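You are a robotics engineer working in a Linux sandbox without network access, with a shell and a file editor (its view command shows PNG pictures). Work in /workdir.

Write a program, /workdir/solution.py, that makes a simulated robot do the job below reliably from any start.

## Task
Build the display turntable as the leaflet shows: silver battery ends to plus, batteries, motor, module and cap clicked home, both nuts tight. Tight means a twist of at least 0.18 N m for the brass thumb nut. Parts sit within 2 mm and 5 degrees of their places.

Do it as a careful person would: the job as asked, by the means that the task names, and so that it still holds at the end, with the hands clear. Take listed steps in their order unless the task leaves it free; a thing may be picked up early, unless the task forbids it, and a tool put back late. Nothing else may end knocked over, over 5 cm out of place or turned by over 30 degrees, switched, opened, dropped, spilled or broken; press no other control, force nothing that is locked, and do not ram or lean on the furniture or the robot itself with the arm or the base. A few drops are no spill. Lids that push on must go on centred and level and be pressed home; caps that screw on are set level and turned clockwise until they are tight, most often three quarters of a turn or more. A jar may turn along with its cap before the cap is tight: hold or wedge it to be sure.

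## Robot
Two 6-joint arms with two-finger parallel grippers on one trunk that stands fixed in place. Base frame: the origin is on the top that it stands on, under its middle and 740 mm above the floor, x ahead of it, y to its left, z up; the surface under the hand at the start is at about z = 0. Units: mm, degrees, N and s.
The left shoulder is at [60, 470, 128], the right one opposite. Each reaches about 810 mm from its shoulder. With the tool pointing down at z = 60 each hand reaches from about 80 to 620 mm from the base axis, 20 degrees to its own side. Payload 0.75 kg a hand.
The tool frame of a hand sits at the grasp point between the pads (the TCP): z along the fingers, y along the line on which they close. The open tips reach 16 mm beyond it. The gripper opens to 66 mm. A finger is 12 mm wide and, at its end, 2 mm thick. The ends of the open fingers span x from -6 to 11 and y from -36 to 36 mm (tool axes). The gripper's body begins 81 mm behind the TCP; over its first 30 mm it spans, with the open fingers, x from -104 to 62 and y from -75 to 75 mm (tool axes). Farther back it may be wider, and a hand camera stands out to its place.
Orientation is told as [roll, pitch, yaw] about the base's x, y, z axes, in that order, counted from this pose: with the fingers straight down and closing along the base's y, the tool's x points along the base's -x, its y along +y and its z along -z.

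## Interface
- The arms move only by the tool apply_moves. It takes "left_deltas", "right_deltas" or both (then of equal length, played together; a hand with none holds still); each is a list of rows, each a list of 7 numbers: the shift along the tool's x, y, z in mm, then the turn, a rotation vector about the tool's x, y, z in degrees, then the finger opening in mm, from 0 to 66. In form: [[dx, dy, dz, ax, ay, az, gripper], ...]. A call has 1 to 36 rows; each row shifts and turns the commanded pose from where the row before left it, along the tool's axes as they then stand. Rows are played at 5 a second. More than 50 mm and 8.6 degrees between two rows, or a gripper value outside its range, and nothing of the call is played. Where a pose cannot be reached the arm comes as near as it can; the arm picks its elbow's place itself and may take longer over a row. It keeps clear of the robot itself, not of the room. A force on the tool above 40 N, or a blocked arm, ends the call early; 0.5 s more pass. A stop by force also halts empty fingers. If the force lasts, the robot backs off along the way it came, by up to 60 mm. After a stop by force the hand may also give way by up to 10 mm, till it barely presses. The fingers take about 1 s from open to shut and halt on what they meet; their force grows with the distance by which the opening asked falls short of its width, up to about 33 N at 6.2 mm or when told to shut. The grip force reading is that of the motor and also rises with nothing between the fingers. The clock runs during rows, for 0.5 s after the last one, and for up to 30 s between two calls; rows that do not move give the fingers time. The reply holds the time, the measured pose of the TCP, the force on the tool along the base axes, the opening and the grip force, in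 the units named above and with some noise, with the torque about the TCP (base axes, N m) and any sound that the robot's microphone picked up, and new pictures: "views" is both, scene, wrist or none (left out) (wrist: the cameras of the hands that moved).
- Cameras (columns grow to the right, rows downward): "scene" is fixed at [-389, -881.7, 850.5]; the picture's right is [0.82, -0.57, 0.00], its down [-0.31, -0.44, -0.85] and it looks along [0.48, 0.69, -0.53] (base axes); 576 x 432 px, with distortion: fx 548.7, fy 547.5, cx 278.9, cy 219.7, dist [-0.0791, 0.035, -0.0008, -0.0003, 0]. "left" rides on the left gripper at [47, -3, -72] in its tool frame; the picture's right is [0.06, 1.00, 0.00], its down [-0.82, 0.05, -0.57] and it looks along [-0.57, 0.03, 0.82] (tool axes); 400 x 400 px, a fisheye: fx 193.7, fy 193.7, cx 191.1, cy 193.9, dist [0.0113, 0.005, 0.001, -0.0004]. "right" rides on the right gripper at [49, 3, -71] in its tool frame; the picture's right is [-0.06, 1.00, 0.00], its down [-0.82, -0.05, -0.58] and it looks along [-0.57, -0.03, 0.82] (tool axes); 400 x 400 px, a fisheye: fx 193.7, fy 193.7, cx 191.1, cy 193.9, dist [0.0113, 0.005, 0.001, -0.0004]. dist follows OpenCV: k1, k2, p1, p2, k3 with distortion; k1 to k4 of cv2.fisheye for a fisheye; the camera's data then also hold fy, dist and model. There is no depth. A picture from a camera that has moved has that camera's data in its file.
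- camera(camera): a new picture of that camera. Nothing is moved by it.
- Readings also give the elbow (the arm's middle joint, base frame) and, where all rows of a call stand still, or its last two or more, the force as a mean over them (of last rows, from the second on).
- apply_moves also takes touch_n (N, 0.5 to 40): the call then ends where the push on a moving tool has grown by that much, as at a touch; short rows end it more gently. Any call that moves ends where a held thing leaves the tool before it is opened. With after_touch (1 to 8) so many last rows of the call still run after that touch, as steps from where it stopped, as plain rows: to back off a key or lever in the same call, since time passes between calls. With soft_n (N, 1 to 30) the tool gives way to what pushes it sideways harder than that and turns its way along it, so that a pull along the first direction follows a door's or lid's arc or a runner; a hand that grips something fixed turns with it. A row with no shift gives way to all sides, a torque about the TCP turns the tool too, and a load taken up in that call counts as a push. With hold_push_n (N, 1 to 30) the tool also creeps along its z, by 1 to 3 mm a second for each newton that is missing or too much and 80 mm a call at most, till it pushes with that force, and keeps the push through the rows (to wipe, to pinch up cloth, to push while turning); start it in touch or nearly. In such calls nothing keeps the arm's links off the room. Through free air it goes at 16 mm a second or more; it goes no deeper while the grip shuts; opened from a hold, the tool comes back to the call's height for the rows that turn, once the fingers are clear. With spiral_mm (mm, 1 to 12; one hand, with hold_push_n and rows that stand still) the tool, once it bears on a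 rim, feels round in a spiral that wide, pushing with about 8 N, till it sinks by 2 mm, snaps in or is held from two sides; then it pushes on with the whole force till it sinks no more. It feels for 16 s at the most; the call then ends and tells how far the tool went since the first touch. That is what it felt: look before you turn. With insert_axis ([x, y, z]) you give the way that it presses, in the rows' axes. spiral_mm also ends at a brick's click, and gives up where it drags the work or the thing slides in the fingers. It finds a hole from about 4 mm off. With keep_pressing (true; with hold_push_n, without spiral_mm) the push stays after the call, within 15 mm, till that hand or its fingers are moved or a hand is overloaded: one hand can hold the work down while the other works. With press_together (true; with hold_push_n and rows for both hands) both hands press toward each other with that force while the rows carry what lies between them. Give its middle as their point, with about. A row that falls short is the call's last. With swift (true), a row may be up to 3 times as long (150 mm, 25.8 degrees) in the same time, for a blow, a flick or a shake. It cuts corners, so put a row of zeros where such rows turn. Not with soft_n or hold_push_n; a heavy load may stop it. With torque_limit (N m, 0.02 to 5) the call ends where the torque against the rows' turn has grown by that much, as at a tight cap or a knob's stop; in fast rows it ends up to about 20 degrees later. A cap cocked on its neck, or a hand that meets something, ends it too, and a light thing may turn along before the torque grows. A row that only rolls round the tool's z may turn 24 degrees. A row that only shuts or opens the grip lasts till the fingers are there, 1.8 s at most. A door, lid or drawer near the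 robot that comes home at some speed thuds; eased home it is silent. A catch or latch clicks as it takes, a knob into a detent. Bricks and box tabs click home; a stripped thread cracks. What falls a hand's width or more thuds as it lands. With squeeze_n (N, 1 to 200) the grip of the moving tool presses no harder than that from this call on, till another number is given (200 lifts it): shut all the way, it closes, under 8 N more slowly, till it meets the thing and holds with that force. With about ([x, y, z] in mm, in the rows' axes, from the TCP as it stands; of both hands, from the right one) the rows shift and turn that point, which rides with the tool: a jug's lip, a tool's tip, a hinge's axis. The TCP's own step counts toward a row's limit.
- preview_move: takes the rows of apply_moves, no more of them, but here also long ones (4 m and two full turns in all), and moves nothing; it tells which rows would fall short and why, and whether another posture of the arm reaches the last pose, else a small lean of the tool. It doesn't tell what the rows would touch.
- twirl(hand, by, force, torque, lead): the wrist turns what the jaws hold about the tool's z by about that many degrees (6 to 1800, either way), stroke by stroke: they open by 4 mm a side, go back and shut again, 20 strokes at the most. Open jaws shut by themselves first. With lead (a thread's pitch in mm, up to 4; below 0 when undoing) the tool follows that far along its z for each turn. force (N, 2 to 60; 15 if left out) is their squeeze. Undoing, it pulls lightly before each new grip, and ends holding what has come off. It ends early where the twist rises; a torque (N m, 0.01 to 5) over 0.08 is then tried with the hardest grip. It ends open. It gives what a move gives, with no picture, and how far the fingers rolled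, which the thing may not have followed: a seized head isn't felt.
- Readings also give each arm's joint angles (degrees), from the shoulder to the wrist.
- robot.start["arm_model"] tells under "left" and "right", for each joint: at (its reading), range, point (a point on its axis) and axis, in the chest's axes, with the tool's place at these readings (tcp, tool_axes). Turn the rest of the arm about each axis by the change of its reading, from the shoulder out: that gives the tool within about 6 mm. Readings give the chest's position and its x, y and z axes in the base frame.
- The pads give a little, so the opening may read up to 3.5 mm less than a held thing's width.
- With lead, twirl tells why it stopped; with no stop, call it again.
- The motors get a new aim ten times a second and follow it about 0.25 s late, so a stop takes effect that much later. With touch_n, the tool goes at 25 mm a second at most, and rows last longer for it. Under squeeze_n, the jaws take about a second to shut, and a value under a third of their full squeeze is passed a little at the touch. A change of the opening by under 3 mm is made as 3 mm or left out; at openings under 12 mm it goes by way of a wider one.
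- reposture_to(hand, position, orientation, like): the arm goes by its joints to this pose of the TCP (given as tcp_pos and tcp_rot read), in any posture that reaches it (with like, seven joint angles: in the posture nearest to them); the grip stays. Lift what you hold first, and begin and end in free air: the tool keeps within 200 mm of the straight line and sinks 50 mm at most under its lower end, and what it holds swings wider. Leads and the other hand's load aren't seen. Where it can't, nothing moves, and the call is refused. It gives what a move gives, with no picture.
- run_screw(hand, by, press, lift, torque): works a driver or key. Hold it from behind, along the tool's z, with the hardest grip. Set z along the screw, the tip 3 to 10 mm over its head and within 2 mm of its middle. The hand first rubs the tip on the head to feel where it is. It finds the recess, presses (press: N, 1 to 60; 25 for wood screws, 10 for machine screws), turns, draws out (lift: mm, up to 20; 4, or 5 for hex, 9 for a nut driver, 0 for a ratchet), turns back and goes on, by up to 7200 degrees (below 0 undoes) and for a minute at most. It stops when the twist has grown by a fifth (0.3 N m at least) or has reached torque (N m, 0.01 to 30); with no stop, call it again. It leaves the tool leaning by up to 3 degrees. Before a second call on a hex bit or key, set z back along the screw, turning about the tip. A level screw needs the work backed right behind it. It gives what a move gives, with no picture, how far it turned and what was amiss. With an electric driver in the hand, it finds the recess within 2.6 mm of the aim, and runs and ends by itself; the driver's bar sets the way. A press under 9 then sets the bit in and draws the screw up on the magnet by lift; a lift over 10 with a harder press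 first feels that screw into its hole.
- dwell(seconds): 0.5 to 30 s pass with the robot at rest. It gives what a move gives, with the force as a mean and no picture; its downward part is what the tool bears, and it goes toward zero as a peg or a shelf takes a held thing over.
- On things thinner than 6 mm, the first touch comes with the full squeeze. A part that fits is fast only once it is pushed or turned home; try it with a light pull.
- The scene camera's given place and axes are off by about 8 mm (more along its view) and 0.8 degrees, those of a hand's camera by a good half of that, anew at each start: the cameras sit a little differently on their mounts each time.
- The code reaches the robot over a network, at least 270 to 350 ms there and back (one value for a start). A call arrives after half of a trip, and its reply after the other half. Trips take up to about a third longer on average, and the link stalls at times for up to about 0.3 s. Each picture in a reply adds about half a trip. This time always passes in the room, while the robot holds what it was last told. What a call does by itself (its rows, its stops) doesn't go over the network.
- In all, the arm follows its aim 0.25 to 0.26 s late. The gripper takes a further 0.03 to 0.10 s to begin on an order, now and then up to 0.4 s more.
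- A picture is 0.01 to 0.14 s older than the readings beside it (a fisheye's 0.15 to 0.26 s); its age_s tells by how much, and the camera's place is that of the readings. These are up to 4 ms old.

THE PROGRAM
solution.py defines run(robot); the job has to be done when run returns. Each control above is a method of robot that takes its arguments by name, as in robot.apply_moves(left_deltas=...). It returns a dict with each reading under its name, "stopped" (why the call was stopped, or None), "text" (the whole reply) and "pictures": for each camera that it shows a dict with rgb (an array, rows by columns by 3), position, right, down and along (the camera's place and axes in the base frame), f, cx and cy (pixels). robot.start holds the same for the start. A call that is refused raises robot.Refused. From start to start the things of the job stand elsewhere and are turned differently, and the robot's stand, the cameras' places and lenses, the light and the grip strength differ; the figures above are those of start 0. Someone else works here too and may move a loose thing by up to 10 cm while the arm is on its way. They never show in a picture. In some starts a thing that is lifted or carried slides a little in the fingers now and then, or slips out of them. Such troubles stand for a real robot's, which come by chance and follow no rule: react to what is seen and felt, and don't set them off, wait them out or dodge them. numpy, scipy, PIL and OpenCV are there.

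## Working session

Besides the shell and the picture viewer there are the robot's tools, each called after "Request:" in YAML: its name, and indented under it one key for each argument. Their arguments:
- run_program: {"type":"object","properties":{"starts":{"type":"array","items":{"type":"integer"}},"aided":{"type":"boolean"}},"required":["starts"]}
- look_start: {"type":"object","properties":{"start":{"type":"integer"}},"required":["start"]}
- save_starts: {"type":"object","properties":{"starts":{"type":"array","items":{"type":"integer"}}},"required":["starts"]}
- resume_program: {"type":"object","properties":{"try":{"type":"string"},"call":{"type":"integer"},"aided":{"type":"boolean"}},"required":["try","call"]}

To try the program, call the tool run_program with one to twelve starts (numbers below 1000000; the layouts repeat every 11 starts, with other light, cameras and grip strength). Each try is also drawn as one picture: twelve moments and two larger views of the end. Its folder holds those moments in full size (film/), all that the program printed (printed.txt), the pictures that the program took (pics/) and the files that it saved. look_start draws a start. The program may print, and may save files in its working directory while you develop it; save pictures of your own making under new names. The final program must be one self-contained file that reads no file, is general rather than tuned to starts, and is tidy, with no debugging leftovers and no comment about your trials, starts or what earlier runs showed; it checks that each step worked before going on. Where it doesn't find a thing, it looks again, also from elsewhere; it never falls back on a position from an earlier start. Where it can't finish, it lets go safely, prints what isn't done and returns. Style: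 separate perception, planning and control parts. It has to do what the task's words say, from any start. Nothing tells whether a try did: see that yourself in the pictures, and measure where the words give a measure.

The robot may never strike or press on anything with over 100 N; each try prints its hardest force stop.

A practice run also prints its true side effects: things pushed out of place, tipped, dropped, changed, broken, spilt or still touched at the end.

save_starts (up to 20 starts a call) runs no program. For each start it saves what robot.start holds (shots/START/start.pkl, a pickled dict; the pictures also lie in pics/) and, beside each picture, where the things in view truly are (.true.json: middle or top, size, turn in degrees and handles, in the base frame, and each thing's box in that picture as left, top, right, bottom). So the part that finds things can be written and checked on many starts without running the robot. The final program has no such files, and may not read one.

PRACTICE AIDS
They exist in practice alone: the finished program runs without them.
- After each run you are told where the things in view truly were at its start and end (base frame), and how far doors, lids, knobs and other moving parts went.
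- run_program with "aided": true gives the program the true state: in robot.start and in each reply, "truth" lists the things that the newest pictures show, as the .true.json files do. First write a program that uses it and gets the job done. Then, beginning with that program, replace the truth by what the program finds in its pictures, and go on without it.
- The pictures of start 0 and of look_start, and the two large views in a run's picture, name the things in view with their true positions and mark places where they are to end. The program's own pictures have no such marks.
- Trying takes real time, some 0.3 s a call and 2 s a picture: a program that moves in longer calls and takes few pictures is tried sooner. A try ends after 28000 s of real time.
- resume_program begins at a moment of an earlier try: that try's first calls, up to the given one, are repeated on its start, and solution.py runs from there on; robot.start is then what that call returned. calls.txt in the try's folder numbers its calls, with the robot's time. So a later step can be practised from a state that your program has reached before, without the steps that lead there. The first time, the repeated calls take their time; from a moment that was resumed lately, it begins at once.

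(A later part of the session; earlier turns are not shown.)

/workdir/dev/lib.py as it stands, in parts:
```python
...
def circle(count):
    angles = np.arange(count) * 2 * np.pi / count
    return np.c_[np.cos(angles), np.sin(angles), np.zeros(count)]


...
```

```bash
cd /workdir/dev; cat > t239.py <<'E'
import glob,re,numpy as np,pickle
PECK=np.array([(0,0),(0,0)]+[(1.5*np.cos(a),1.5*np.sin(a)) for a in np.radians([0,180,60,240,120,300])])
rows=[]
def nums(l): return [float(x) for x in re.findall(r'-?\d+\.?\d*',l)]
for f in sorted(sum((glob.glob(f'/workdir/runs/{r}*/out.txt') for r in ('039','040','041','043','045')),[])):
    on=False
    for l in open(f):
        if l.startswith('PLAN'):
            on='gear' in l and l.strip().endswith(') None'); k=0
            if on: name=l.split()[1]; side=l.split()[3]; lean=float(re.search(r'\((?:np.float64\()?([\d.]+)',l).group(1))
        if l.startswith('STEP'): on=False
        if not on: continue
        if l.startswith('  at'): G=[nums(l)[:3]+[0]*6]
        if l.startswith('     glide') and 'G' in dir(): G.append(nums(l)[:9])
        if l.startswith('  down'):
            h=nums(l)[0]; G=np.array(G); ok=h<4.5
            above=G[G[:,2]>14.0]; c=above[-1] if len(above) else G[0]
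            rows.append(dict(run=f.split('/')[-2],name=name,side=side,lean=lean,k=k,ok=ok,h=h,contact=c[:2]+PECK[k%8],final=G[-1,:2]+PECK[k%8],G=G)); k+=1
pickle.dump(rows,open('gearpecks.pkl','wb'))
for name in ('white','yellow','blue','red'):
    R=[r for r in rows if r['name']==name]; S=[r for r in R if r['ok']]; F=[r for r in R if not r['ok'] and r['k']<2]
    print(name,len(S),'final',np.mean([r['final'] for r in S],0).round(2),np.std([r['final'] for r in S],0).round(2),'contact ok',np.mean([r['contact'] for r in S if r['k']<2],0).round(2),np.std([r['contact'] for r in S if r['k']<2],0).round(2),'fail',len(F),np.mean([r['contact'] for r in F],0).round(2),np.std([r['contact'] for r in F],0).round(2))
import cv2
im=np.full((420,1680,3),255,np.uint8)
for i,name in enumerate(('white','yellow','blue','red')):
    o=np.array([210+420*i,210])
    for rr in (1,2): cv2.circle(im,tuple(o.tolist()),70*rr,(200,200,200))
    cv2.putText(im,name,(420*i+5,20),0,.6,(0,0,0))
    for r in rows:
        if r['name']==name:
            cv2.circle(im,tuple((o+70*r['contact']*(1,-1)).astype(int).tolist()),4,(0,160,0) if r['ok'] else (0,0,255),-1 if r['k']<2 else 1)
cv2.imwrite('/workdir/pics/a.png',im)
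for r in rows:
    if r['ok'] and r['k']>1: print(r['run'],r['name'],r['side'],r['lean'],r['k'],r['contact'].round(1),r['final'].round(1))
E
python3 t239.py
```

```text
Traceback (most recent call last):
  File "/workdir/dev/t239.py", line 14, in <module>
    if l.startswith('     glide') and 'G' in dir(): G.append(nums(l)[:9])
                                                    ^^^^^^^^
AttributeError: 'numpy.ndarray' object has no attribute 'append'
```

View /workdir/pics/a.png

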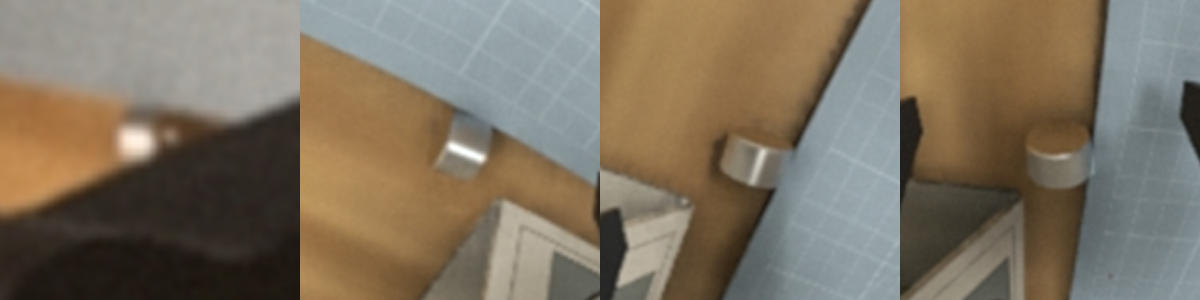

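```bash
cd /workdir; ls; wc -l src/*.py
```

```text
build.py
dev
pics
runs
s0.txt
s1.txt
shots
solution.py
src
src_v10
src_v11
src_v12
src_v13
src_v14
src_v7
src_v8
src_v9
start0
    26 src/00_head.py
     8 src/05_log.py
   322 src/10_geometry.py
    98 src/15_chain.py
   193 src/20_kit.py
   115 src/25_workplace.py
   335 src/30_perception.py
   360 src/35_finding.py
   308 src/40_planning.py
   257 src/50_control.py
   237 src/60_crew.py
   390 src/70_builder.py
  2649 total
```

```bash
cd /workdir; cat src/00_head.py src/05_log.py src/25_workplace.py
```

```text
"""Builds the display turntable.

The file has five parts: geometry, the kit and its workplace, perception, planning and control.
"""

import copy
import itertools
from contextlib import suppress
from dataclasses import dataclass, replace
from functools import cached_property, lru_cache

import cv2
import numpy as np
from scipy.spatial.transform import Rotation


class Trouble(Exception):
    """A step did not work out."""


class Misfit(Trouble):
    """A part and its seat do not meet; the chassis may not be where it was."""


class Stopped(Trouble):
    """The robot ended a move early."""
_LOG = []


def log(*words):
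    np.set_printoptions(precision=2, suppress=True, linewidth=200)
    if not _LOG:
        _LOG.append(open("out.txt", "w"))
    print(*(f"{w:.2f}" if isinstance(w, float) else w for w in words), file=_LOG[0], flush=True)
MAT = Shape([box(BOARD_SIZE, 0, BOARD_TOP)])
LEAFLET_STAND = Shape([box((100, 440), -60, 330, (50, 0))])
STAND_PLACE = shift(170, 0, 0) @ pitch(31)  # from the mat's middle
WALL = 640.0                                # to the left of the mat's middle
MAST = Shape([rod(90, 0, 600)])
PEDESTAL = Shape([rod(206, 0, 80), rod(70, 80, 150)])
ROBOT_BODY = [(MAST, np.eye(4)), (PEDESTAL, shift(60, 470, 0)), (PEDESTAL, shift(60, -470, 0))]
GROUND_DOUBT = 2.5


@dataclass(eq=False)
class Part:
    kind: Kind
    pose: np.ndarray
    score: float = 1.0

    @property
    def position(self):
        return self.pose[:3, 3]

    @property
    def middle(self):
        return carry(self.pose, self.kind.patch_middle)

    @property
    def has_tumbled(self):
        return tilt_of(self.pose) > 65

    def overlaps(self, other):
        return length((self.middle - other.middle)[:2]) < max(self.kind.patch, other.kind.patch, 9) + 3


class Workplace:
    """Where everything is, as last seen."""

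    def __init__(self, chassis):
        self.chassis = self.mat = chassis
        self.loose, self.built = [], []
        self.mishaps = []  # poses of a hand at which a grip has failed

    def move_chassis(self, chassis):
        for part in self.built:
            part.pose = chassis @ inverse(self.chassis) @ part.pose
        self.chassis = chassis

    def note(self, parts):
        """Takes in new sightings, in place of what was thought to lie there."""
        self.loose = [old for old in self.loose if not any(map(old.overlaps, parts))] + parts

    def add_built(self, part):
        self.built.append(part)
        self.loose = [other for other in self.loose
                      if self.needed(other.kind) and length(other.position - part.position) > 10]

    def forget(self, part):
        self.loose = [other for other in self.loose if other is not part]

    def needed(self, kind):
        """How many parts of a kind are still to be fitted."""
        return sum(k is kind for k, _ in LEAFLET) - sum(part.kind is kind for part in self.built)

    def candidates(self, kind):
        """The best sightings of a kind, as many as are needed."""
        parts = [part for part in self.loose if part.kind is kind]
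        return sorted(parts, key=lambda part: -part.score)[:self.needed(kind)]

    def for_sure(self):
        """The workplace without the doubtful sightings."""
        sure = copy.copy(self)
        sure.loose = [part for part in self.loose if part.score > 0.45 and part in self.candidates(part.kind)]
        return sure

    def floor(self, points):
        on_mat = (abs(carry(inverse(self.mat), points)[..., :2]) < BOARD_SIZE / 2).all(-1)
        return BOARD_TOP * on_mat

    def from_wall(self, points):
        return WALL - carry(inverse(self.mat), points)[..., 1]

    def could_lie_at(self, point):
        """Whether a point is on the open bench, off the leaflet and the robot's own feet."""
        x, y, _ = carry(inverse(self.mat), point)
        on_bench = 40 < point[0] and x < 330 and -560 < y < WALL - 15
        on_leaflet = x > 162 and abs(y) < 228
        on_robot = any(shape.distance(carry(inverse(frame), [point * (X + Y)])) < 4 for shape, frame in ROBOT_BODY)
        return on_bench and not on_leaflet and not on_robot

    def assembly(self):
        return [(CHASSIS, self.chassis)] + [(part.kind.shape, part.pose) for part in self.built]

    def landmark(self):
        """What shows best where the chassis stands: the uppermost large thing of the assembly."""
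        return [(shape, frame) for shape, frame in self.assembly() if shape.skin[:, 0].max() > 50][-1]

    def furniture(self):
        return [(LEAFLET_STAND, self.mat @ STAND_PLACE), *ROBOT_BODY]

    def room(self, points, but=None):
        """How far each point is from the nearest thing, up to 40 mm."""
        distance = np.minimum(self.from_wall(points), 40.0)
        loose = [(part.kind.shape, part.pose) for part in self.loose if part is not but]
        for shape, frame in self.assembly() + self.furniture() + loose:
            local = carry(inverse(frame), points)
            near = ((local > shape.skin.min(0) - 40) & (local < shape.skin.max(0) + 40)).all(1)
            if near.any():
                distance[near] = np.minimum(distance[near], shape.distance(local[near]))
        return distance

    def from_ground(self, points):
        local = carry(inverse(self.mat), points)
        return np.minimum(local[:, 2], MAT.distance(local))

    def distance(self, points, but=None):
        """How far each point is from the nearest thing or the ground."""
        return np.minimum(self.room(points, but), self.from_ground(points + GROUND_DOUBT * Z))
```

```bash
cd /workdir; cat src/70_builder.py
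```

```text
class Handler:
    """Picks parts up, brings them to places and lets them go."""

    # Where to try, from the aim, when a part does not go on; how to turn one with a square hole.
    PECKS = [shift(*step) for step in (0 * X, 0 * X, *(1.5 * circle(6)[[0, 3, 1, 4, 2, 5]]))]
    TWISTS = [spin(angle) for angle in (0, 0, 13, -13, 26, -26, 39, -39)]
    NUDGING, PUSHING = 11.0, 33.0  # N
    MOUTH = 6.3  # mm over its seat: a part that is lower than this is not just standing on a rim

    def __init__(self, crew, scout):
        self.crew, self.scout = crew, scout
        self.origin = None  # where the last part was picked up

    @property
    def workplace(self):
        return self.crew.workplace

    def pick(self, arm, part, grip):
        kind, workplace = part.kind, self.workplace
        workplace.mishaps.append(part.pose @ grip)
        hover = within_reach(workplace, arm, moved(part.pose @ grip, 45 * way_out(part, grip)))
        opening = widest_opening(workplace, hover, kind.span(grip), (30, 20, 14, 9), part)
        if not track(part, self.crew.travel(arm, hover, opening, look=True)):
            raise Trouble(f"the {kind.name} has moved")
        self._straddle(arm, part, grip)
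        opening = arm.opening
        arm.set_opening(0)
        pictures = [arm.look()]
        log("  closed", arm.width, arm.force)
        if not -3.5 < arm.width - kind.span(grip) < 1.5:
            arm.set_opening(opening)
            raise Trouble(f"the fingers missed the {kind.name}")
        workplace.forget(part)
        arm.load, arm.held, self.origin = kind, squared_up(kind, inverse(arm.hand) @ part.pose), part.pose
        pictures.append(arm.rise(30, look=True))
        arm.check_hold()
        arm.held = find_grasp(kind, arm.held, pictures)
        workplace.mishaps.pop()

    def _straddle(self, arm, part, grip):
        """Brings the open fingers down on both sides of a part, stopping short of the ground."""
        for _ in range(3):
            goal, way = part.pose @ grip, way_out(part, grip)
            opening = widest_opening(self.workplace, goal, part.kind.span(grip), (16, 12, 9), part)
            short = np.clip(1 - self.workplace.from_ground(carry(goal, Fingers(opening).surface())).min(), 0, 2.5)
            arm.go(moved(goal, 22 * way), opening, stride=14)
            arm.approach(goal, PAD, 15, short, way)
            is_there = track(part, arm.look(), between_fingers=True)
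            miss = (arm.miss(part.pose @ grip, PAD) + short * way) @ arm.hand[:3, :3]
            log("  miss", miss, arm.force)
            if is_there and (abs(miss) < (1.8, 3.5, 2.5)).all():
                return
            arm.rise(22, way=way)
            if not is_there:
                raise Trouble(f"the {part.kind.name} has moved")
        raise Trouble(f"the fingers do not get down to the {part.kind.name}")

    @staticmethod
    def has_slid(arm, picture):
        """Looks at the load, and once more if it seems to have slid; notes how it sits now."""
        arm.check_hold()
        if find_slide(arm.load, arm.held, [picture]) is None:
            return False
        held = find_slide(arm.load, arm.held, [picture, arm.rise(15, look=True)])
        if held is not None:
            log("  SLID", gap(arm.held, held))
            arm.held = held
        return held is not None

    def bring(self, arm, targets, height):
        """Takes the load to some height over one of these poses; returns that one, and a picture."""
        for _ in range(3):
            hands = [target @ inverse(arm.held) for target in targets]
            goal = easiest(self.workplace, arm, hands, arm.span + 4, slack=2.0)[1]
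            if goal is None:
                raise Trouble(f"the {arm.load.name} cannot be put there as it is held")
            target = goal @ arm.held
            picture = self.crew.travel(arm, within_reach(self.workplace, arm, moved(goal, height * Z)), look=True)
            if not self.has_slid(arm, picture):
                break
        return target, picture

    def put_down(self, arm, targets):
        """Sets the load down on the bench at one of these poses."""
        target, _ = self.bring(arm, targets, 26)
        arm.approach(target @ inverse(arm.held), arm.held[:3, 3], 18, 4)
        self.let_down(arm)

    def let_down(self, arm):
        """Lowers the load where it is till something bears it, and lets it go."""
        skin = carry(arm.hand @ arm.held, arm.load.shape.skin)
        drop = (skin[:, 2] - self.workplace.floor(skin)).min()
        arm.heard = ""
        arm.descend(moved(arm.hand, -drop * Z), arm.held[:3, 3], -6, steering=0, stride=2)
        part = Part(arm.load, arm.hand @ arm.held)
        self.release(arm)
        self.workplace.note([part])

    def release(self, arm):
        opening = widest_opening(self.workplace, arm.hand, arm.span, (16, 12, 9, 6))
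        arm.load = None
        arm.relax()
        arm.set_opening(opening)
        arm.rise(30)

    def insert(self, arm, seat, standing_off=0.0):
        """Puts the load into its seat on the chassis, or on it if it stands off by so much."""
        kind, workplace = arm.load, self.workplace
        hover = kind.guide + kind.overhang + 24
        for peck in self.TWISTS if kind is PLATTER else self.PECKS:
            target, picture = self.bring(arm, turns_of(workplace.chassis @ seat @ peck, kind.symmetry), hover)
            tried = inverse(workplace.chassis) @ target
            self.scout.sight_seat(arm, seat, picture)
            target, is_in = workplace.chassis @ tried, False
            with suppress(Stopped):
                is_in = self._line_up(arm, target, hover - 8) and self._enter(arm, target, standing_off)
            if is_in or arm.has_lost_load():
                return self.release(arm)
            arm.rise(max(hover - (arm.hand @ arm.held - target)[2, 3], 2))
        raise Misfit(f"the {kind.name} does not go into its place")

    @staticmethod
    def _line_up(arm, target, height):
        """Brings the load down to just over what it goes on; tells whether it is in line there."""
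        goal, point, guide = target @ inverse(arm.held), arm.held[:3, 3], arm.load.guide
        for _ in range(3):
            arm.approach(goal, point, height, guide + 1.5)
            log("  at", -arm.miss(goal, point))
            if length(arm.miss(goal, point)[:2]) < 1.1:
                return True
            arm.rise(height - guide + 3)
        return False

    def _enter(self, arm, target, standing_off):
        """Lets the load down, and pushes it if it has to click; tells whether it went on."""
        kind, goal, point = arm.load, target @ inverse(arm.held), arm.held[:3, 3]
        height = arm.descend(goal, point, -3.5 if kind.clicks else standing_off - 3, steering=0, stride=2)
        log("  down", height, arm.heard)
        if arm.has_lost_load():
            return False
        if not kind.clicks:
            return height < max(standing_off + 0.9, 4.5)
        with suppress(Stopped):
            if height < kind.guide + 1 and arm.push(goal, point, self.NUDGING, self.MOUTH) <= self.MOUTH:
                arm.push(goal, point, self.PUSHING)
        return "snap" in arm.heard or -arm.miss(goal, point)[2] < 1.5

    def press_home(self, arm, kind, seat):
        """Presses a part that stands in its seat with the shut fingertips; tells whether it is home."""
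        crown = self.workplace.chassis @ seat @ shift(*kind.crown)
        hands = [turned @ spin(90) @ pitch(lean) @ pose(POINTING_DOWN) @ shift(*-Fingers.TIP)
                 for turned in turns_of(crown, 2 if kind.length else 24) for lean in LEANS[:5]]
        goal = easiest(self.workplace, arm, hands, 0, slack=2.0)[1]
        if goal is None:
            raise Trouble(f"the {kind.name} cannot be pressed")
        self.crew.travel(arm, within_reach(self.workplace, arm, moved(goal, (kind.guide + 24) * Z)), 0)
        with suppress(Stopped):
            arm.approach(goal, Fingers.TIP, kind.guide + 16, -3)
            arm.push(goal, Fingers.TIP, self.PUSHING)
        height = -arm.miss(goal, Fingers.TIP)[2]
        arm.relax()
        arm.rise(25)
        return "snap" in arm.heard or height < 1.5


class NutDriver:
    """Turns a thumb nut down its stud with the wrist, and tight."""

    STROKE = 300.0       # degrees
    SINKS = 0.8          # mm a stroke
    START = 6.0          # mm over the plate, where the thread takes the nut
    TIGHT = 0.31         # N m as read; a third of it is the wrist's own friction
    AMPLE = 0.36
    GRIP = np.array([0.0, 0.0, Fingers.TIP_Z + NUT.tips + 1])  # the nut's underside, from the tool

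    def __init__(self, crew, scout, seat):
        self.crew, self.scout, self.seat = crew, scout, seat
        self.arm = crew.nearest(self.foot)

    @property
    def foot(self):
        return carry(self.crew.workplace.chassis, self.seat[:3, 3])

    def drive(self):
        self.run_down(np.clip(self.height(), 0.3, self.START))
        twist = self.tighten()
        if self.height() > 2.5 or twist < self.TIGHT:
            raise Trouble("the nut is not tight")
        return True

    def height(self):
        """How far the nut stands over the plate."""
        error = self.scout.seat_error(self.arm, NUT, self.seat, play=self.START)
        if error is None:
            raise Trouble("the nut is not to be seen on its stud")
        return error[2]

    def hand_at(self, height, roll):
        return aimed(self.arm, self.foot + height * Z, self.GRIP, roll)

    def come_down(self, height, roll):
        arm, goal = self.arm, self.hand_at(height, roll)
        hover = within_reach(self.crew.workplace, arm, moved(goal, 26 * Z))
        self.crew.travel(arm, hover, NUT.width + 16)
        arm.approach(goal, self.GRIP, 16, 1)

    def grip(self, height):
        arm = self.arm
        for leeway in (1.2, 1.2, 1.5, 2, 2.5, 2.5):
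            goal = self.hand_at(height, roll_of(arm, arm.hand))
            if length(arm.miss(goal, self.GRIP)) > leeway:
                arm.align(goal, self.GRIP, onward=0 * Z)
        log("  grip", -arm.miss(goal, self.GRIP))
        arm.set_opening(0)
        if not -3.5 < arm.width - NUT.width < 1.5:
            self.let_go()
            raise Trouble("the fingers missed the nut")
        arm.bear_down(arm.hand, self.GRIP, 3)

    def let_go(self):
        self.arm.relax(NUT.width + 16)

    def run_down(self, height):
        """Turns the nut till it meets resistance."""
        arm = self.arm
        self.come_down(height, self.STROKE / 2)
        for _ in range(12):
            self.grip(height)
            try:
                arm.roll(self.STROKE, rate=23 if height > 2 else 12, torque_limit=0.08)
            except Stopped:
                log("  snug", height, carry(arm.hand, self.GRIP) - self.foot, arm.joints[5], arm.torque[2], arm.width)
                self.let_go()
                return arm.rise(20)
            log("  stroke", height, carry(arm.hand, self.GRIP) - self.foot, arm.joints[5], arm.torque[2], arm.width)
            self.let_go()
            height = max(height - self.SINKS, 0.3)
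            arm.roll(-self.STROKE)
        arm.rise(20)
        raise Trouble("the nut does not run down its thread")

    def tighten(self):
        """Short twists, since the hand rolls off a nut that no longer turns; returns the hardest."""
        arm, hardest = self.arm, 0.0
        self.come_down(0.3, 30)
        for _ in range(4):
            self.grip(0.3)
            for _ in range(3):
                arm.roll(5, rate=3, still=0)
                log("  twist", arm.torque[2], (arm.aim - arm.joints) @ arm.chain.clockwise, carry(arm.hand, self.GRIP) - self.foot, arm.width)
                hardest = max(hardest, arm.torque[2])
            self.let_go()
            if hardest > self.AMPLE:
                break
        arm.rise(20)
        return hardest


class Builder:
    """Works through the leaflet, step by step."""

    def __init__(self, robot):
        self.crew = Crew(robot)
        self.scout = Scout(self.crew)
        self.handler = Handler(self.crew, self.scout)
        self.steps = list(LEAFLET)

    @property
    def workplace(self):
        return self.crew.workplace

    def build(self):
        self.scout.get_bearings()
        self.scout.survey()
        while self.steps:
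            self.install(*self.steps[0])
            self.steps.pop(0)

    def install(self, kind, seat):
        if kind is PLATTER:
            seat = seat @ self.persist(self.scout.shaft_turn, 3)
        seat = self.persist(lambda: self.deliver(kind, seat), 12)
        if kind is NUT:
            self.persist(NutDriver(self.crew, self.scout, seat).drive, 3)
        self.workplace.add_built(Part(kind, self.workplace.chassis @ seat))

    def persist(self, action, attempts):
        """Repeats an action till it returns a result."""
        last = None
        for _ in range(attempts):
            try:
                result = action()
                if result is not None:
                    return result
            except Trouble as trouble:
                print(f"Trying again: {trouble}.")
                log("TROUBLE", trouble)
                last = trouble
                self.empty_hands()
                if isinstance(trouble, Misfit):
                    self.scout.find_chassis_again()
        raise last or Trouble("a part does not get nearer to its seat")

    def deliver(self, kind, seat):
        """Takes a part toward its seat; once it is there, returns the pose it has on the chassis."""
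        arm, part = self.choose(kind, seat)
        part = self.scout.inspect(arm, part)
        targets = turns_of(self.workplace.chassis @ seat, kind.symmetry)
        way = plan_delivery(self.workplace, arm, self.crew.arms, part, targets)
        log("PLAN", kind.name, arm.side, way.cost, way.grip is not None and (angle_between(way.grip[:3, 2], -Z) // 1, kind.span(way.grip)), way.stopovers and (way.stopovers[0][:3, 3], tilt_of(way.stopovers[0])))
        if way.grip is None:
            raise Trouble(f"no way to grip the {kind.name} is free")
        self.handler.pick(arm, part, way.grip)
        if way.stopovers:
            return self.handler.put_down(arm, way.stopovers)
        play = NutDriver.START if kind is NUT else 0.0
        self.handler.insert(arm, seat, play)
        return self.confirm(arm, kind, seat, play)

    def confirm(self, arm, kind, seat, play):
        """Looks whether a part is in its seat, and presses it home if it has not clicked.

        Returns its pose on the chassis.
        """
        has_clicked = kind.clicks and "snap" in arm.heard
        is_home = has_clicked or not kind.clicks
        for _ in range(3):
            with suppress(Trouble):
                error = self.scout.seat_error(arm, kind, seat, play)
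                if error is not None and not is_home:
                    is_home = self.handler.press_home(arm, kind, seat)
                elif error is not None and (kind.clicks or kind.tolerates(error)):
                    return seat @ levelled(nudge(error)) if kind.is_large else seat
        log("NOT SEATED?")
        if has_clicked:
            print(f"The {kind.name} has clicked, though the pictures do not confirm that it is in its seat.")
            return seat
        self.scout.look_around(kind, carry(self.workplace.chassis, seat[:3, 3]))
        raise Trouble(f"the {kind.name} has not stayed in its seat")

    def choose(self, kind, seat):
        """The arm and the part that suit a step best."""
        for _ in range(2):
            if not self.workplace.candidates(kind):
                self.scout.hunt(kind)
        pairs = [(arm, part) for part in self.workplace.candidates(kind) for arm in self.crew.arms]
        if not pairs:
            raise Trouble(f"no {kind.name} is to be seen")
        targets = turns_of(self.workplace.chassis @ seat, kind.symmetry)

        def cost(pair):
            arm, part = pair
            direct = plan_carry(self.workplace, arm, part, targets, 2 * RELAY_COST).cost
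            return min(direct, RELAY_COST + 1 + length(part.position - arm.chain.shoulder) / 200)

        return min(pairs, key=cost)

    def empty_hands(self):
        """After a trouble: puts down a part that is still held, and looks where a lost one fell."""
        for arm in self.crew.arms:
            spots = free_spots(self.workplace, Part(arm.load, arm.hand), [arm])[:3] if arm.load else []
            for targets in [*(turns_of(spot, 24) for spot in spots), [self.handler.origin]]:
                if arm.load and not arm.has_lost_load():
                    with suppress(Trouble):
                        self.handler.put_down(arm, targets)
            if arm.has_lost_load():
                kind, below = arm.load, (arm.hand @ arm.held)[:3, 3] * (X + Y)
                log("LOST", arm.load.name, arm.hand[:3, 3], carry(inverse(self.workplace.chassis), below))
                arm.load = None
                self.scout.look_around(kind, below + BOARD_TOP * Z)
            elif arm.load:
                self.handler.let_down(arm)

    def withdraw(self):
        with suppress(Trouble):
            self.empty_hands()
        for arm in self.crew.arms:
            with suppress(Trouble):
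                self.crew.park(arm)


def run(robot):
    builder = Builder(robot)
    try:
        builder.build()
    except (Trouble, robot.Refused) as trouble:
        print(f"Stopped: {trouble}.")
        print("Not done:", ", ".join(kind.name for kind, _ in builder.steps))
    if builder.workplace:
        builder.withdraw()
```

```bash
cd /workdir; cat src/60_crew.py
```

```text
class Crew:
    """Both arms in the workplace: one works while the other keeps out of its way."""

    def __init__(self, robot):
        self.arms = [Arm(robot, side) for side in ("left", "right")]
        self.workplace = None

    def nearest(self, point):
        return min(self.arms, key=lambda arm: length(point - arm.chain.shoulder))

    def get_clear(self, arm, opening):
        """Lifts a hand till it is in free air, with its fingers as they are and at that opening."""
        widest = max(opening, arm.width)
        heights = np.arange(0, 121, 15)
        height = next((up for up in heights if loaded_clearance(
            self.workplace, arm, moved(arm.hand, up * Z), widest) > (4 if arm.knows_aim else 15)), heights[-1])
        if height:
            arm.rise(height)
        if not arm.knows_aim:
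            arm.reposture(arm.aim)

    def move(self, arm, goal, opening=None, look=False):
        opening = arm.opening if opening is None else opening
        self.get_clear(arm, opening)
        return arm.follow(plan_travel(self.workplace, arm, goal, opening), opening, look)

    def park(self, arm):
        if length((arm.hand - rest_pose(arm))[:3, 3]) > 50:
            self.move(arm, rest_pose(arm))

    def travel(self, arm, goal, opening=None, look=False):
        for other in self.arms:
            if other is not arm:
                self.park(other)
        return self.move(arm, goal, opening, look)

    def view(self, arm, point, offset, roll, lean=(0, 0, 0)):
        """A list with a picture of a point, or an empty one if the arm cannot get there."""
        hand = viewpoint(self.workplace, arm, point, np.array(offset, float), roll, np.array(lean, float))
        try:
            return [] if hand is None else [self.travel(arm, hand, 66, look=True)]
        except Trouble as trouble:
            log("  no view", trouble)
            return []

    def close_views(self, arm, point, distance):
        """Pictures of a point from two sides, with the hand about so far from it."""
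        roll = np.clip(roll_of(arm, arm.hand), -90, 90)
        offsets = [(30, 0, distance), (0, 0, distance - 15)] if distance > 100 else [(0, 0, distance), (10, 0, distance - 15)]
        pictures = self.view(arm, point, offsets[0], roll)
        for side in (-np.copysign(1, roll), np.copysign(1, roll)):
            if len(pictures) < 2:
                pictures += self.view(arm, point, offsets[1], roll + 85 * side)
        if not pictures:
            raise Trouble(f"the {arm.side} arm gets no view of {point.round()}")
        return pictures


class Scout:
    """Takes the cameras round the workplace and keeps the knowledge of it up to date."""

    # Views of the chassis that tell most about an arm: roll, distance and lean.
    CALIBRATION_VIEWS = [(0, 150, (0, 0, 0)), (70, 140, (0, 0, 0)), (140, 140, (0, 0, 0)),
                         (30, 170, (0, 14, 0)), (0, 130, (20, 0, 0)), (0, 130, (-20, 0, 0)),
                         (-30, 120, (0, -24, 0)), (-70, 140, (0, 0, 0)), (-140, 140, (0, 0, 0))]

    def __init__(self, crew):
        self.crew = crew
        self.staggers = itertools.cycle((0.0, 1.0, -1.0, 0.5))

    @property
    def workplace(self):
        return self.crew.workplace

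    def get_bearings(self):
        """Calibrates both arms on the chassis and gives them one frame."""
        left, right = self.crew.arms
        for arm in (left, right):
            self._learn_fingers(arm, arm.picture())
            arm.reposture(arm.solve(rest_pose(arm)))
        for arm in (right, left):
            self._calibrate(arm)
        right.chain.relocate(left.calibration.chassis @ inverse(right.calibration.chassis))

    @staticmethod
    def _learn_fingers(arm, picture):
        fit = find_fingers(picture)
        if fit:
            arm.calibration.add_fingers(picture, fit)
            arm.calibration.solve()

    def _calibrate(self, arm):
        calibration, side = arm.calibration, np.sign(arm.chain.shoulder[1])
        self._learn_fingers(arm, arm.play([], 66, still=3, look=True))
        for x, y in ((340, 90), (330, 20), (260, 60), (400, 160), (260, 160)):
            hand = aimed(arm, np.array([x, y * side, BOARD_TOP]), (35, 0, 200), 25 * side)
            while arm.chain.stretch(hand) > 0.97:
                hand = moved(hand, -10 * outward(arm, hand[:3, 3]))
            picture = arm.go(hand, look=True)
            fit = search_chassis(picture, chassis_guesses(picture))
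            if fit:
                break
        else:
            raise Trouble(f"the {arm.side} hand's camera does not find the chassis")
        calibration.add_chassis(picture, fit)
        calibration.solve()
        for roll, distance, lean in self.CALIBRATION_VIEWS:
            self.crew.workplace = Workplace(calibration.chassis)
            for picture in self.crew.view(arm, carry(calibration.chassis, DECK * Z), (35, 0, distance), roll, lean):
                if not calibration.finger_views:
                    self._learn_fingers(arm, picture)
                    picture.locate(calibration)
                fit = (search_chassis(picture, [calibration.chassis])
                       or search_chassis(picture, chassis_guesses(picture)))
                if fit:
                    calibration.add_chassis(picture, fit)
                    calibration.solve()
        log("calibrated", arm.side, calibration.values, len(calibration.chassis_views), len(calibration.finger_views))
        if len(calibration.chassis_views) < 4 or not calibration.finger_views:
            raise Trouble(f"the {arm.side} arm could not be calibrated")
        self.crew.workplace = Workplace(calibration.chassis)
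        if arm.side == "right":
            self.crew.park(arm)

    def survey(self):
        """Looks over the whole bench for the parts that are still needed; returns the pictures."""
        stagger = next(self.staggers)
        points, pictures = survey_points(self.workplace, stagger), []
        for arm in self.crew.arms:
            for point, roll in points[::1 if arm.side == "left" else -1]:
                if self.crew.nearest(point) is arm:
                    pictures += self.crew.view(arm, point, (20, 0, 155), roll)
        self.workplace.loose = []
        self.workplace.note(take_stock(self.workplace, pictures, [kind for kind, _ in LEAFLET]))
        log("SURVEY", len(pictures), [(p.kind.name, p.position.round().tolist(), round(p.score, 2)) for p in self.workplace.loose])
        return pictures

    def hunt(self, kind):
        """Searches the whole bench for a kind of part, however it lies."""
        pictures = self.survey()
        if not self.workplace.candidates(kind):
            self.workplace.note(find_strays(self.workplace, kind, pictures))

    def look_around(self, kind, point):
        """Searches the surroundings of a point for a kind of part, however it lies."""
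        arm, pictures = self.crew.nearest(point), []
        for roll in (-110, 0, 110):
            pictures += self.crew.view(arm, point, (-10, 0, 125), roll)
        self.workplace.note(take_stock(self.workplace, pictures, [kind]))
        if sum(part.score > 0.45 for part in self.workplace.candidates(kind)) < self.workplace.needed(kind):
            self.workplace.note(find_strays(self.workplace, kind, pictures, point))

    def inspect(self, arm, part):
        """Takes a close look at a part and its neighbours; returns the part as it is now."""
        workplace, kind, spot = self.workplace, part.kind, part.middle
        pictures = self.crew.close_views(arm, part.position + kind.height * Z, kind.viewing_distance)
        kinds = {other.kind for other in workplace.loose if length(other.middle - spot) < 220}
        found = take_stock(workplace, pictures, kinds, spot)
        log("  inspect", arm.side, [(p.kind.name, p.position.round(1).tolist(), round(tilt_of(p.pose)), round(p.score, 2)) for p in found])

        def is_it(other):
            return other.kind is kind and length((other.middle - spot)[:2]) < 30

        workplace.forget(part)
        workplace.note([other for other in found if not is_it(other)])
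        same = list(filter(is_it, found))
        score = max((other.score for other in same), default=0)
        if score < 0.55 and not (same and kind is BALL):
            same += [stray for stray in find_strays(workplace, kind, pictures, spot)
                     if stray.score > score + 0.06 * (score > 0.47)]
        best = max(same, key=lambda other: other.score, default=None)
        if best:
            workplace.note([best])
        elif not any(other.kind is kind or other.overlaps(part) for other in found) and part.score > 0.45:
            self.look_around(kind, spot)
        if not best or not is_it(best):
            raise Trouble(f"the {kind.name} is not where it was seen")
        if kind is PLATTER:
            best.pose = best.pose @ square_turn(SQUARE_HOLE, best.pose, pictures)
        if kind is NUT or (kind is MODULE and best.has_tumbled):
            best.pose = right_way_round(best, pictures)
        if kind is CAP:
            self._tell_ends(arm, best, pictures)
        return best

    def _tell_ends(self, arm, part, pictures):
        """Finds out which end of a part is the underside, by looking for its hole."""
        reverse = shift(0, 0, part.kind.height) @ pose(turn(X * 180))
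        is_lying = 65 < tilt_of(part.pose) < 115
        away = outward(arm, part.position)
        if part.pose[:3, 2] @ (away if is_lying else -Z) < 0:
            part.pose = part.pose @ reverse
        if is_lying:
            pictures = self.crew.view(arm, part.position, (-25, 0, 35), wrap(heading(part.pose[:3, 2]) - heading(away)))
        if not any(shows_hole(part, picture) for picture in pictures):
            part.pose = part.pose @ reverse

    def check_chassis(self, pictures, hiders=()):
        """Follows small shifts of the chassis; tells whether it may still be about where it was."""
        fit = refit_chassis(self.workplace, pictures, hiders)
        if fit.score > 0.42 and fit.points > 120:
            self.workplace.move_chassis(fit.pose)
        return fit.score > 0.22 or fit.points < 200

    def sight_seat(self, arm, seat, picture):
        """Brings the chassis's pose up to date from a picture that a loaded hand took over a seat."""
        kind, workplace = arm.load, self.workplace
        hiders = [(kind.shape, picture.hand @ arm.held)]
        if kind is not PLATE and not self.check_chassis([picture], hiders):
            raise Misfit("the chassis is not where it was")
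        if kind.post:
            step = find_post(kind.post, workplace.chassis @ seat, picture, hiders)
            workplace.move_chassis(moved(workplace.chassis, step))

    def find_chassis_again(self):
        centre = carry(self.workplace.chassis, DECK * Z)
        for picture in self.crew.view(self.crew.nearest(centre), centre, (35, 0, 190), 0):
            fit = search_chassis(picture, [self.workplace.chassis, *chassis_guesses(picture)])
            if fit:
                self.workplace.move_chassis(levelled(fit.pose))

    def seat_error(self, arm, kind, seat, play=0.0):
        """The six-vector by which a part is off its seat, or None if a close look does not show it there."""
        top = carry(self.workplace.chassis @ seat, kind.height * Z)
        pictures = self.crew.close_views(arm, top, kind.viewing_distance)
        if not kind.is_large:
            self.check_chassis(pictures, [(kind.shape, self.workplace.chassis @ seat)])
        return find_in_seat(self.workplace, kind, seat, pictures, play)

    def shaft_turn(self):
        """How the square that takes the platter is turned on the chassis."""
        gear = next(part for part in self.workplace.built if part.kind is RED)
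        top = carry(gear.pose, 48 * Z)
        pictures = self.crew.close_views(self.crew.nearest(top), top, 32)
        self.check_chassis(pictures)
        square = gear.pose @ square_turn(SQUARE_SHAFT, gear.pose, pictures)
        return spin(heading((inverse(self.workplace.chassis) @ square)[:3, 0]))
```

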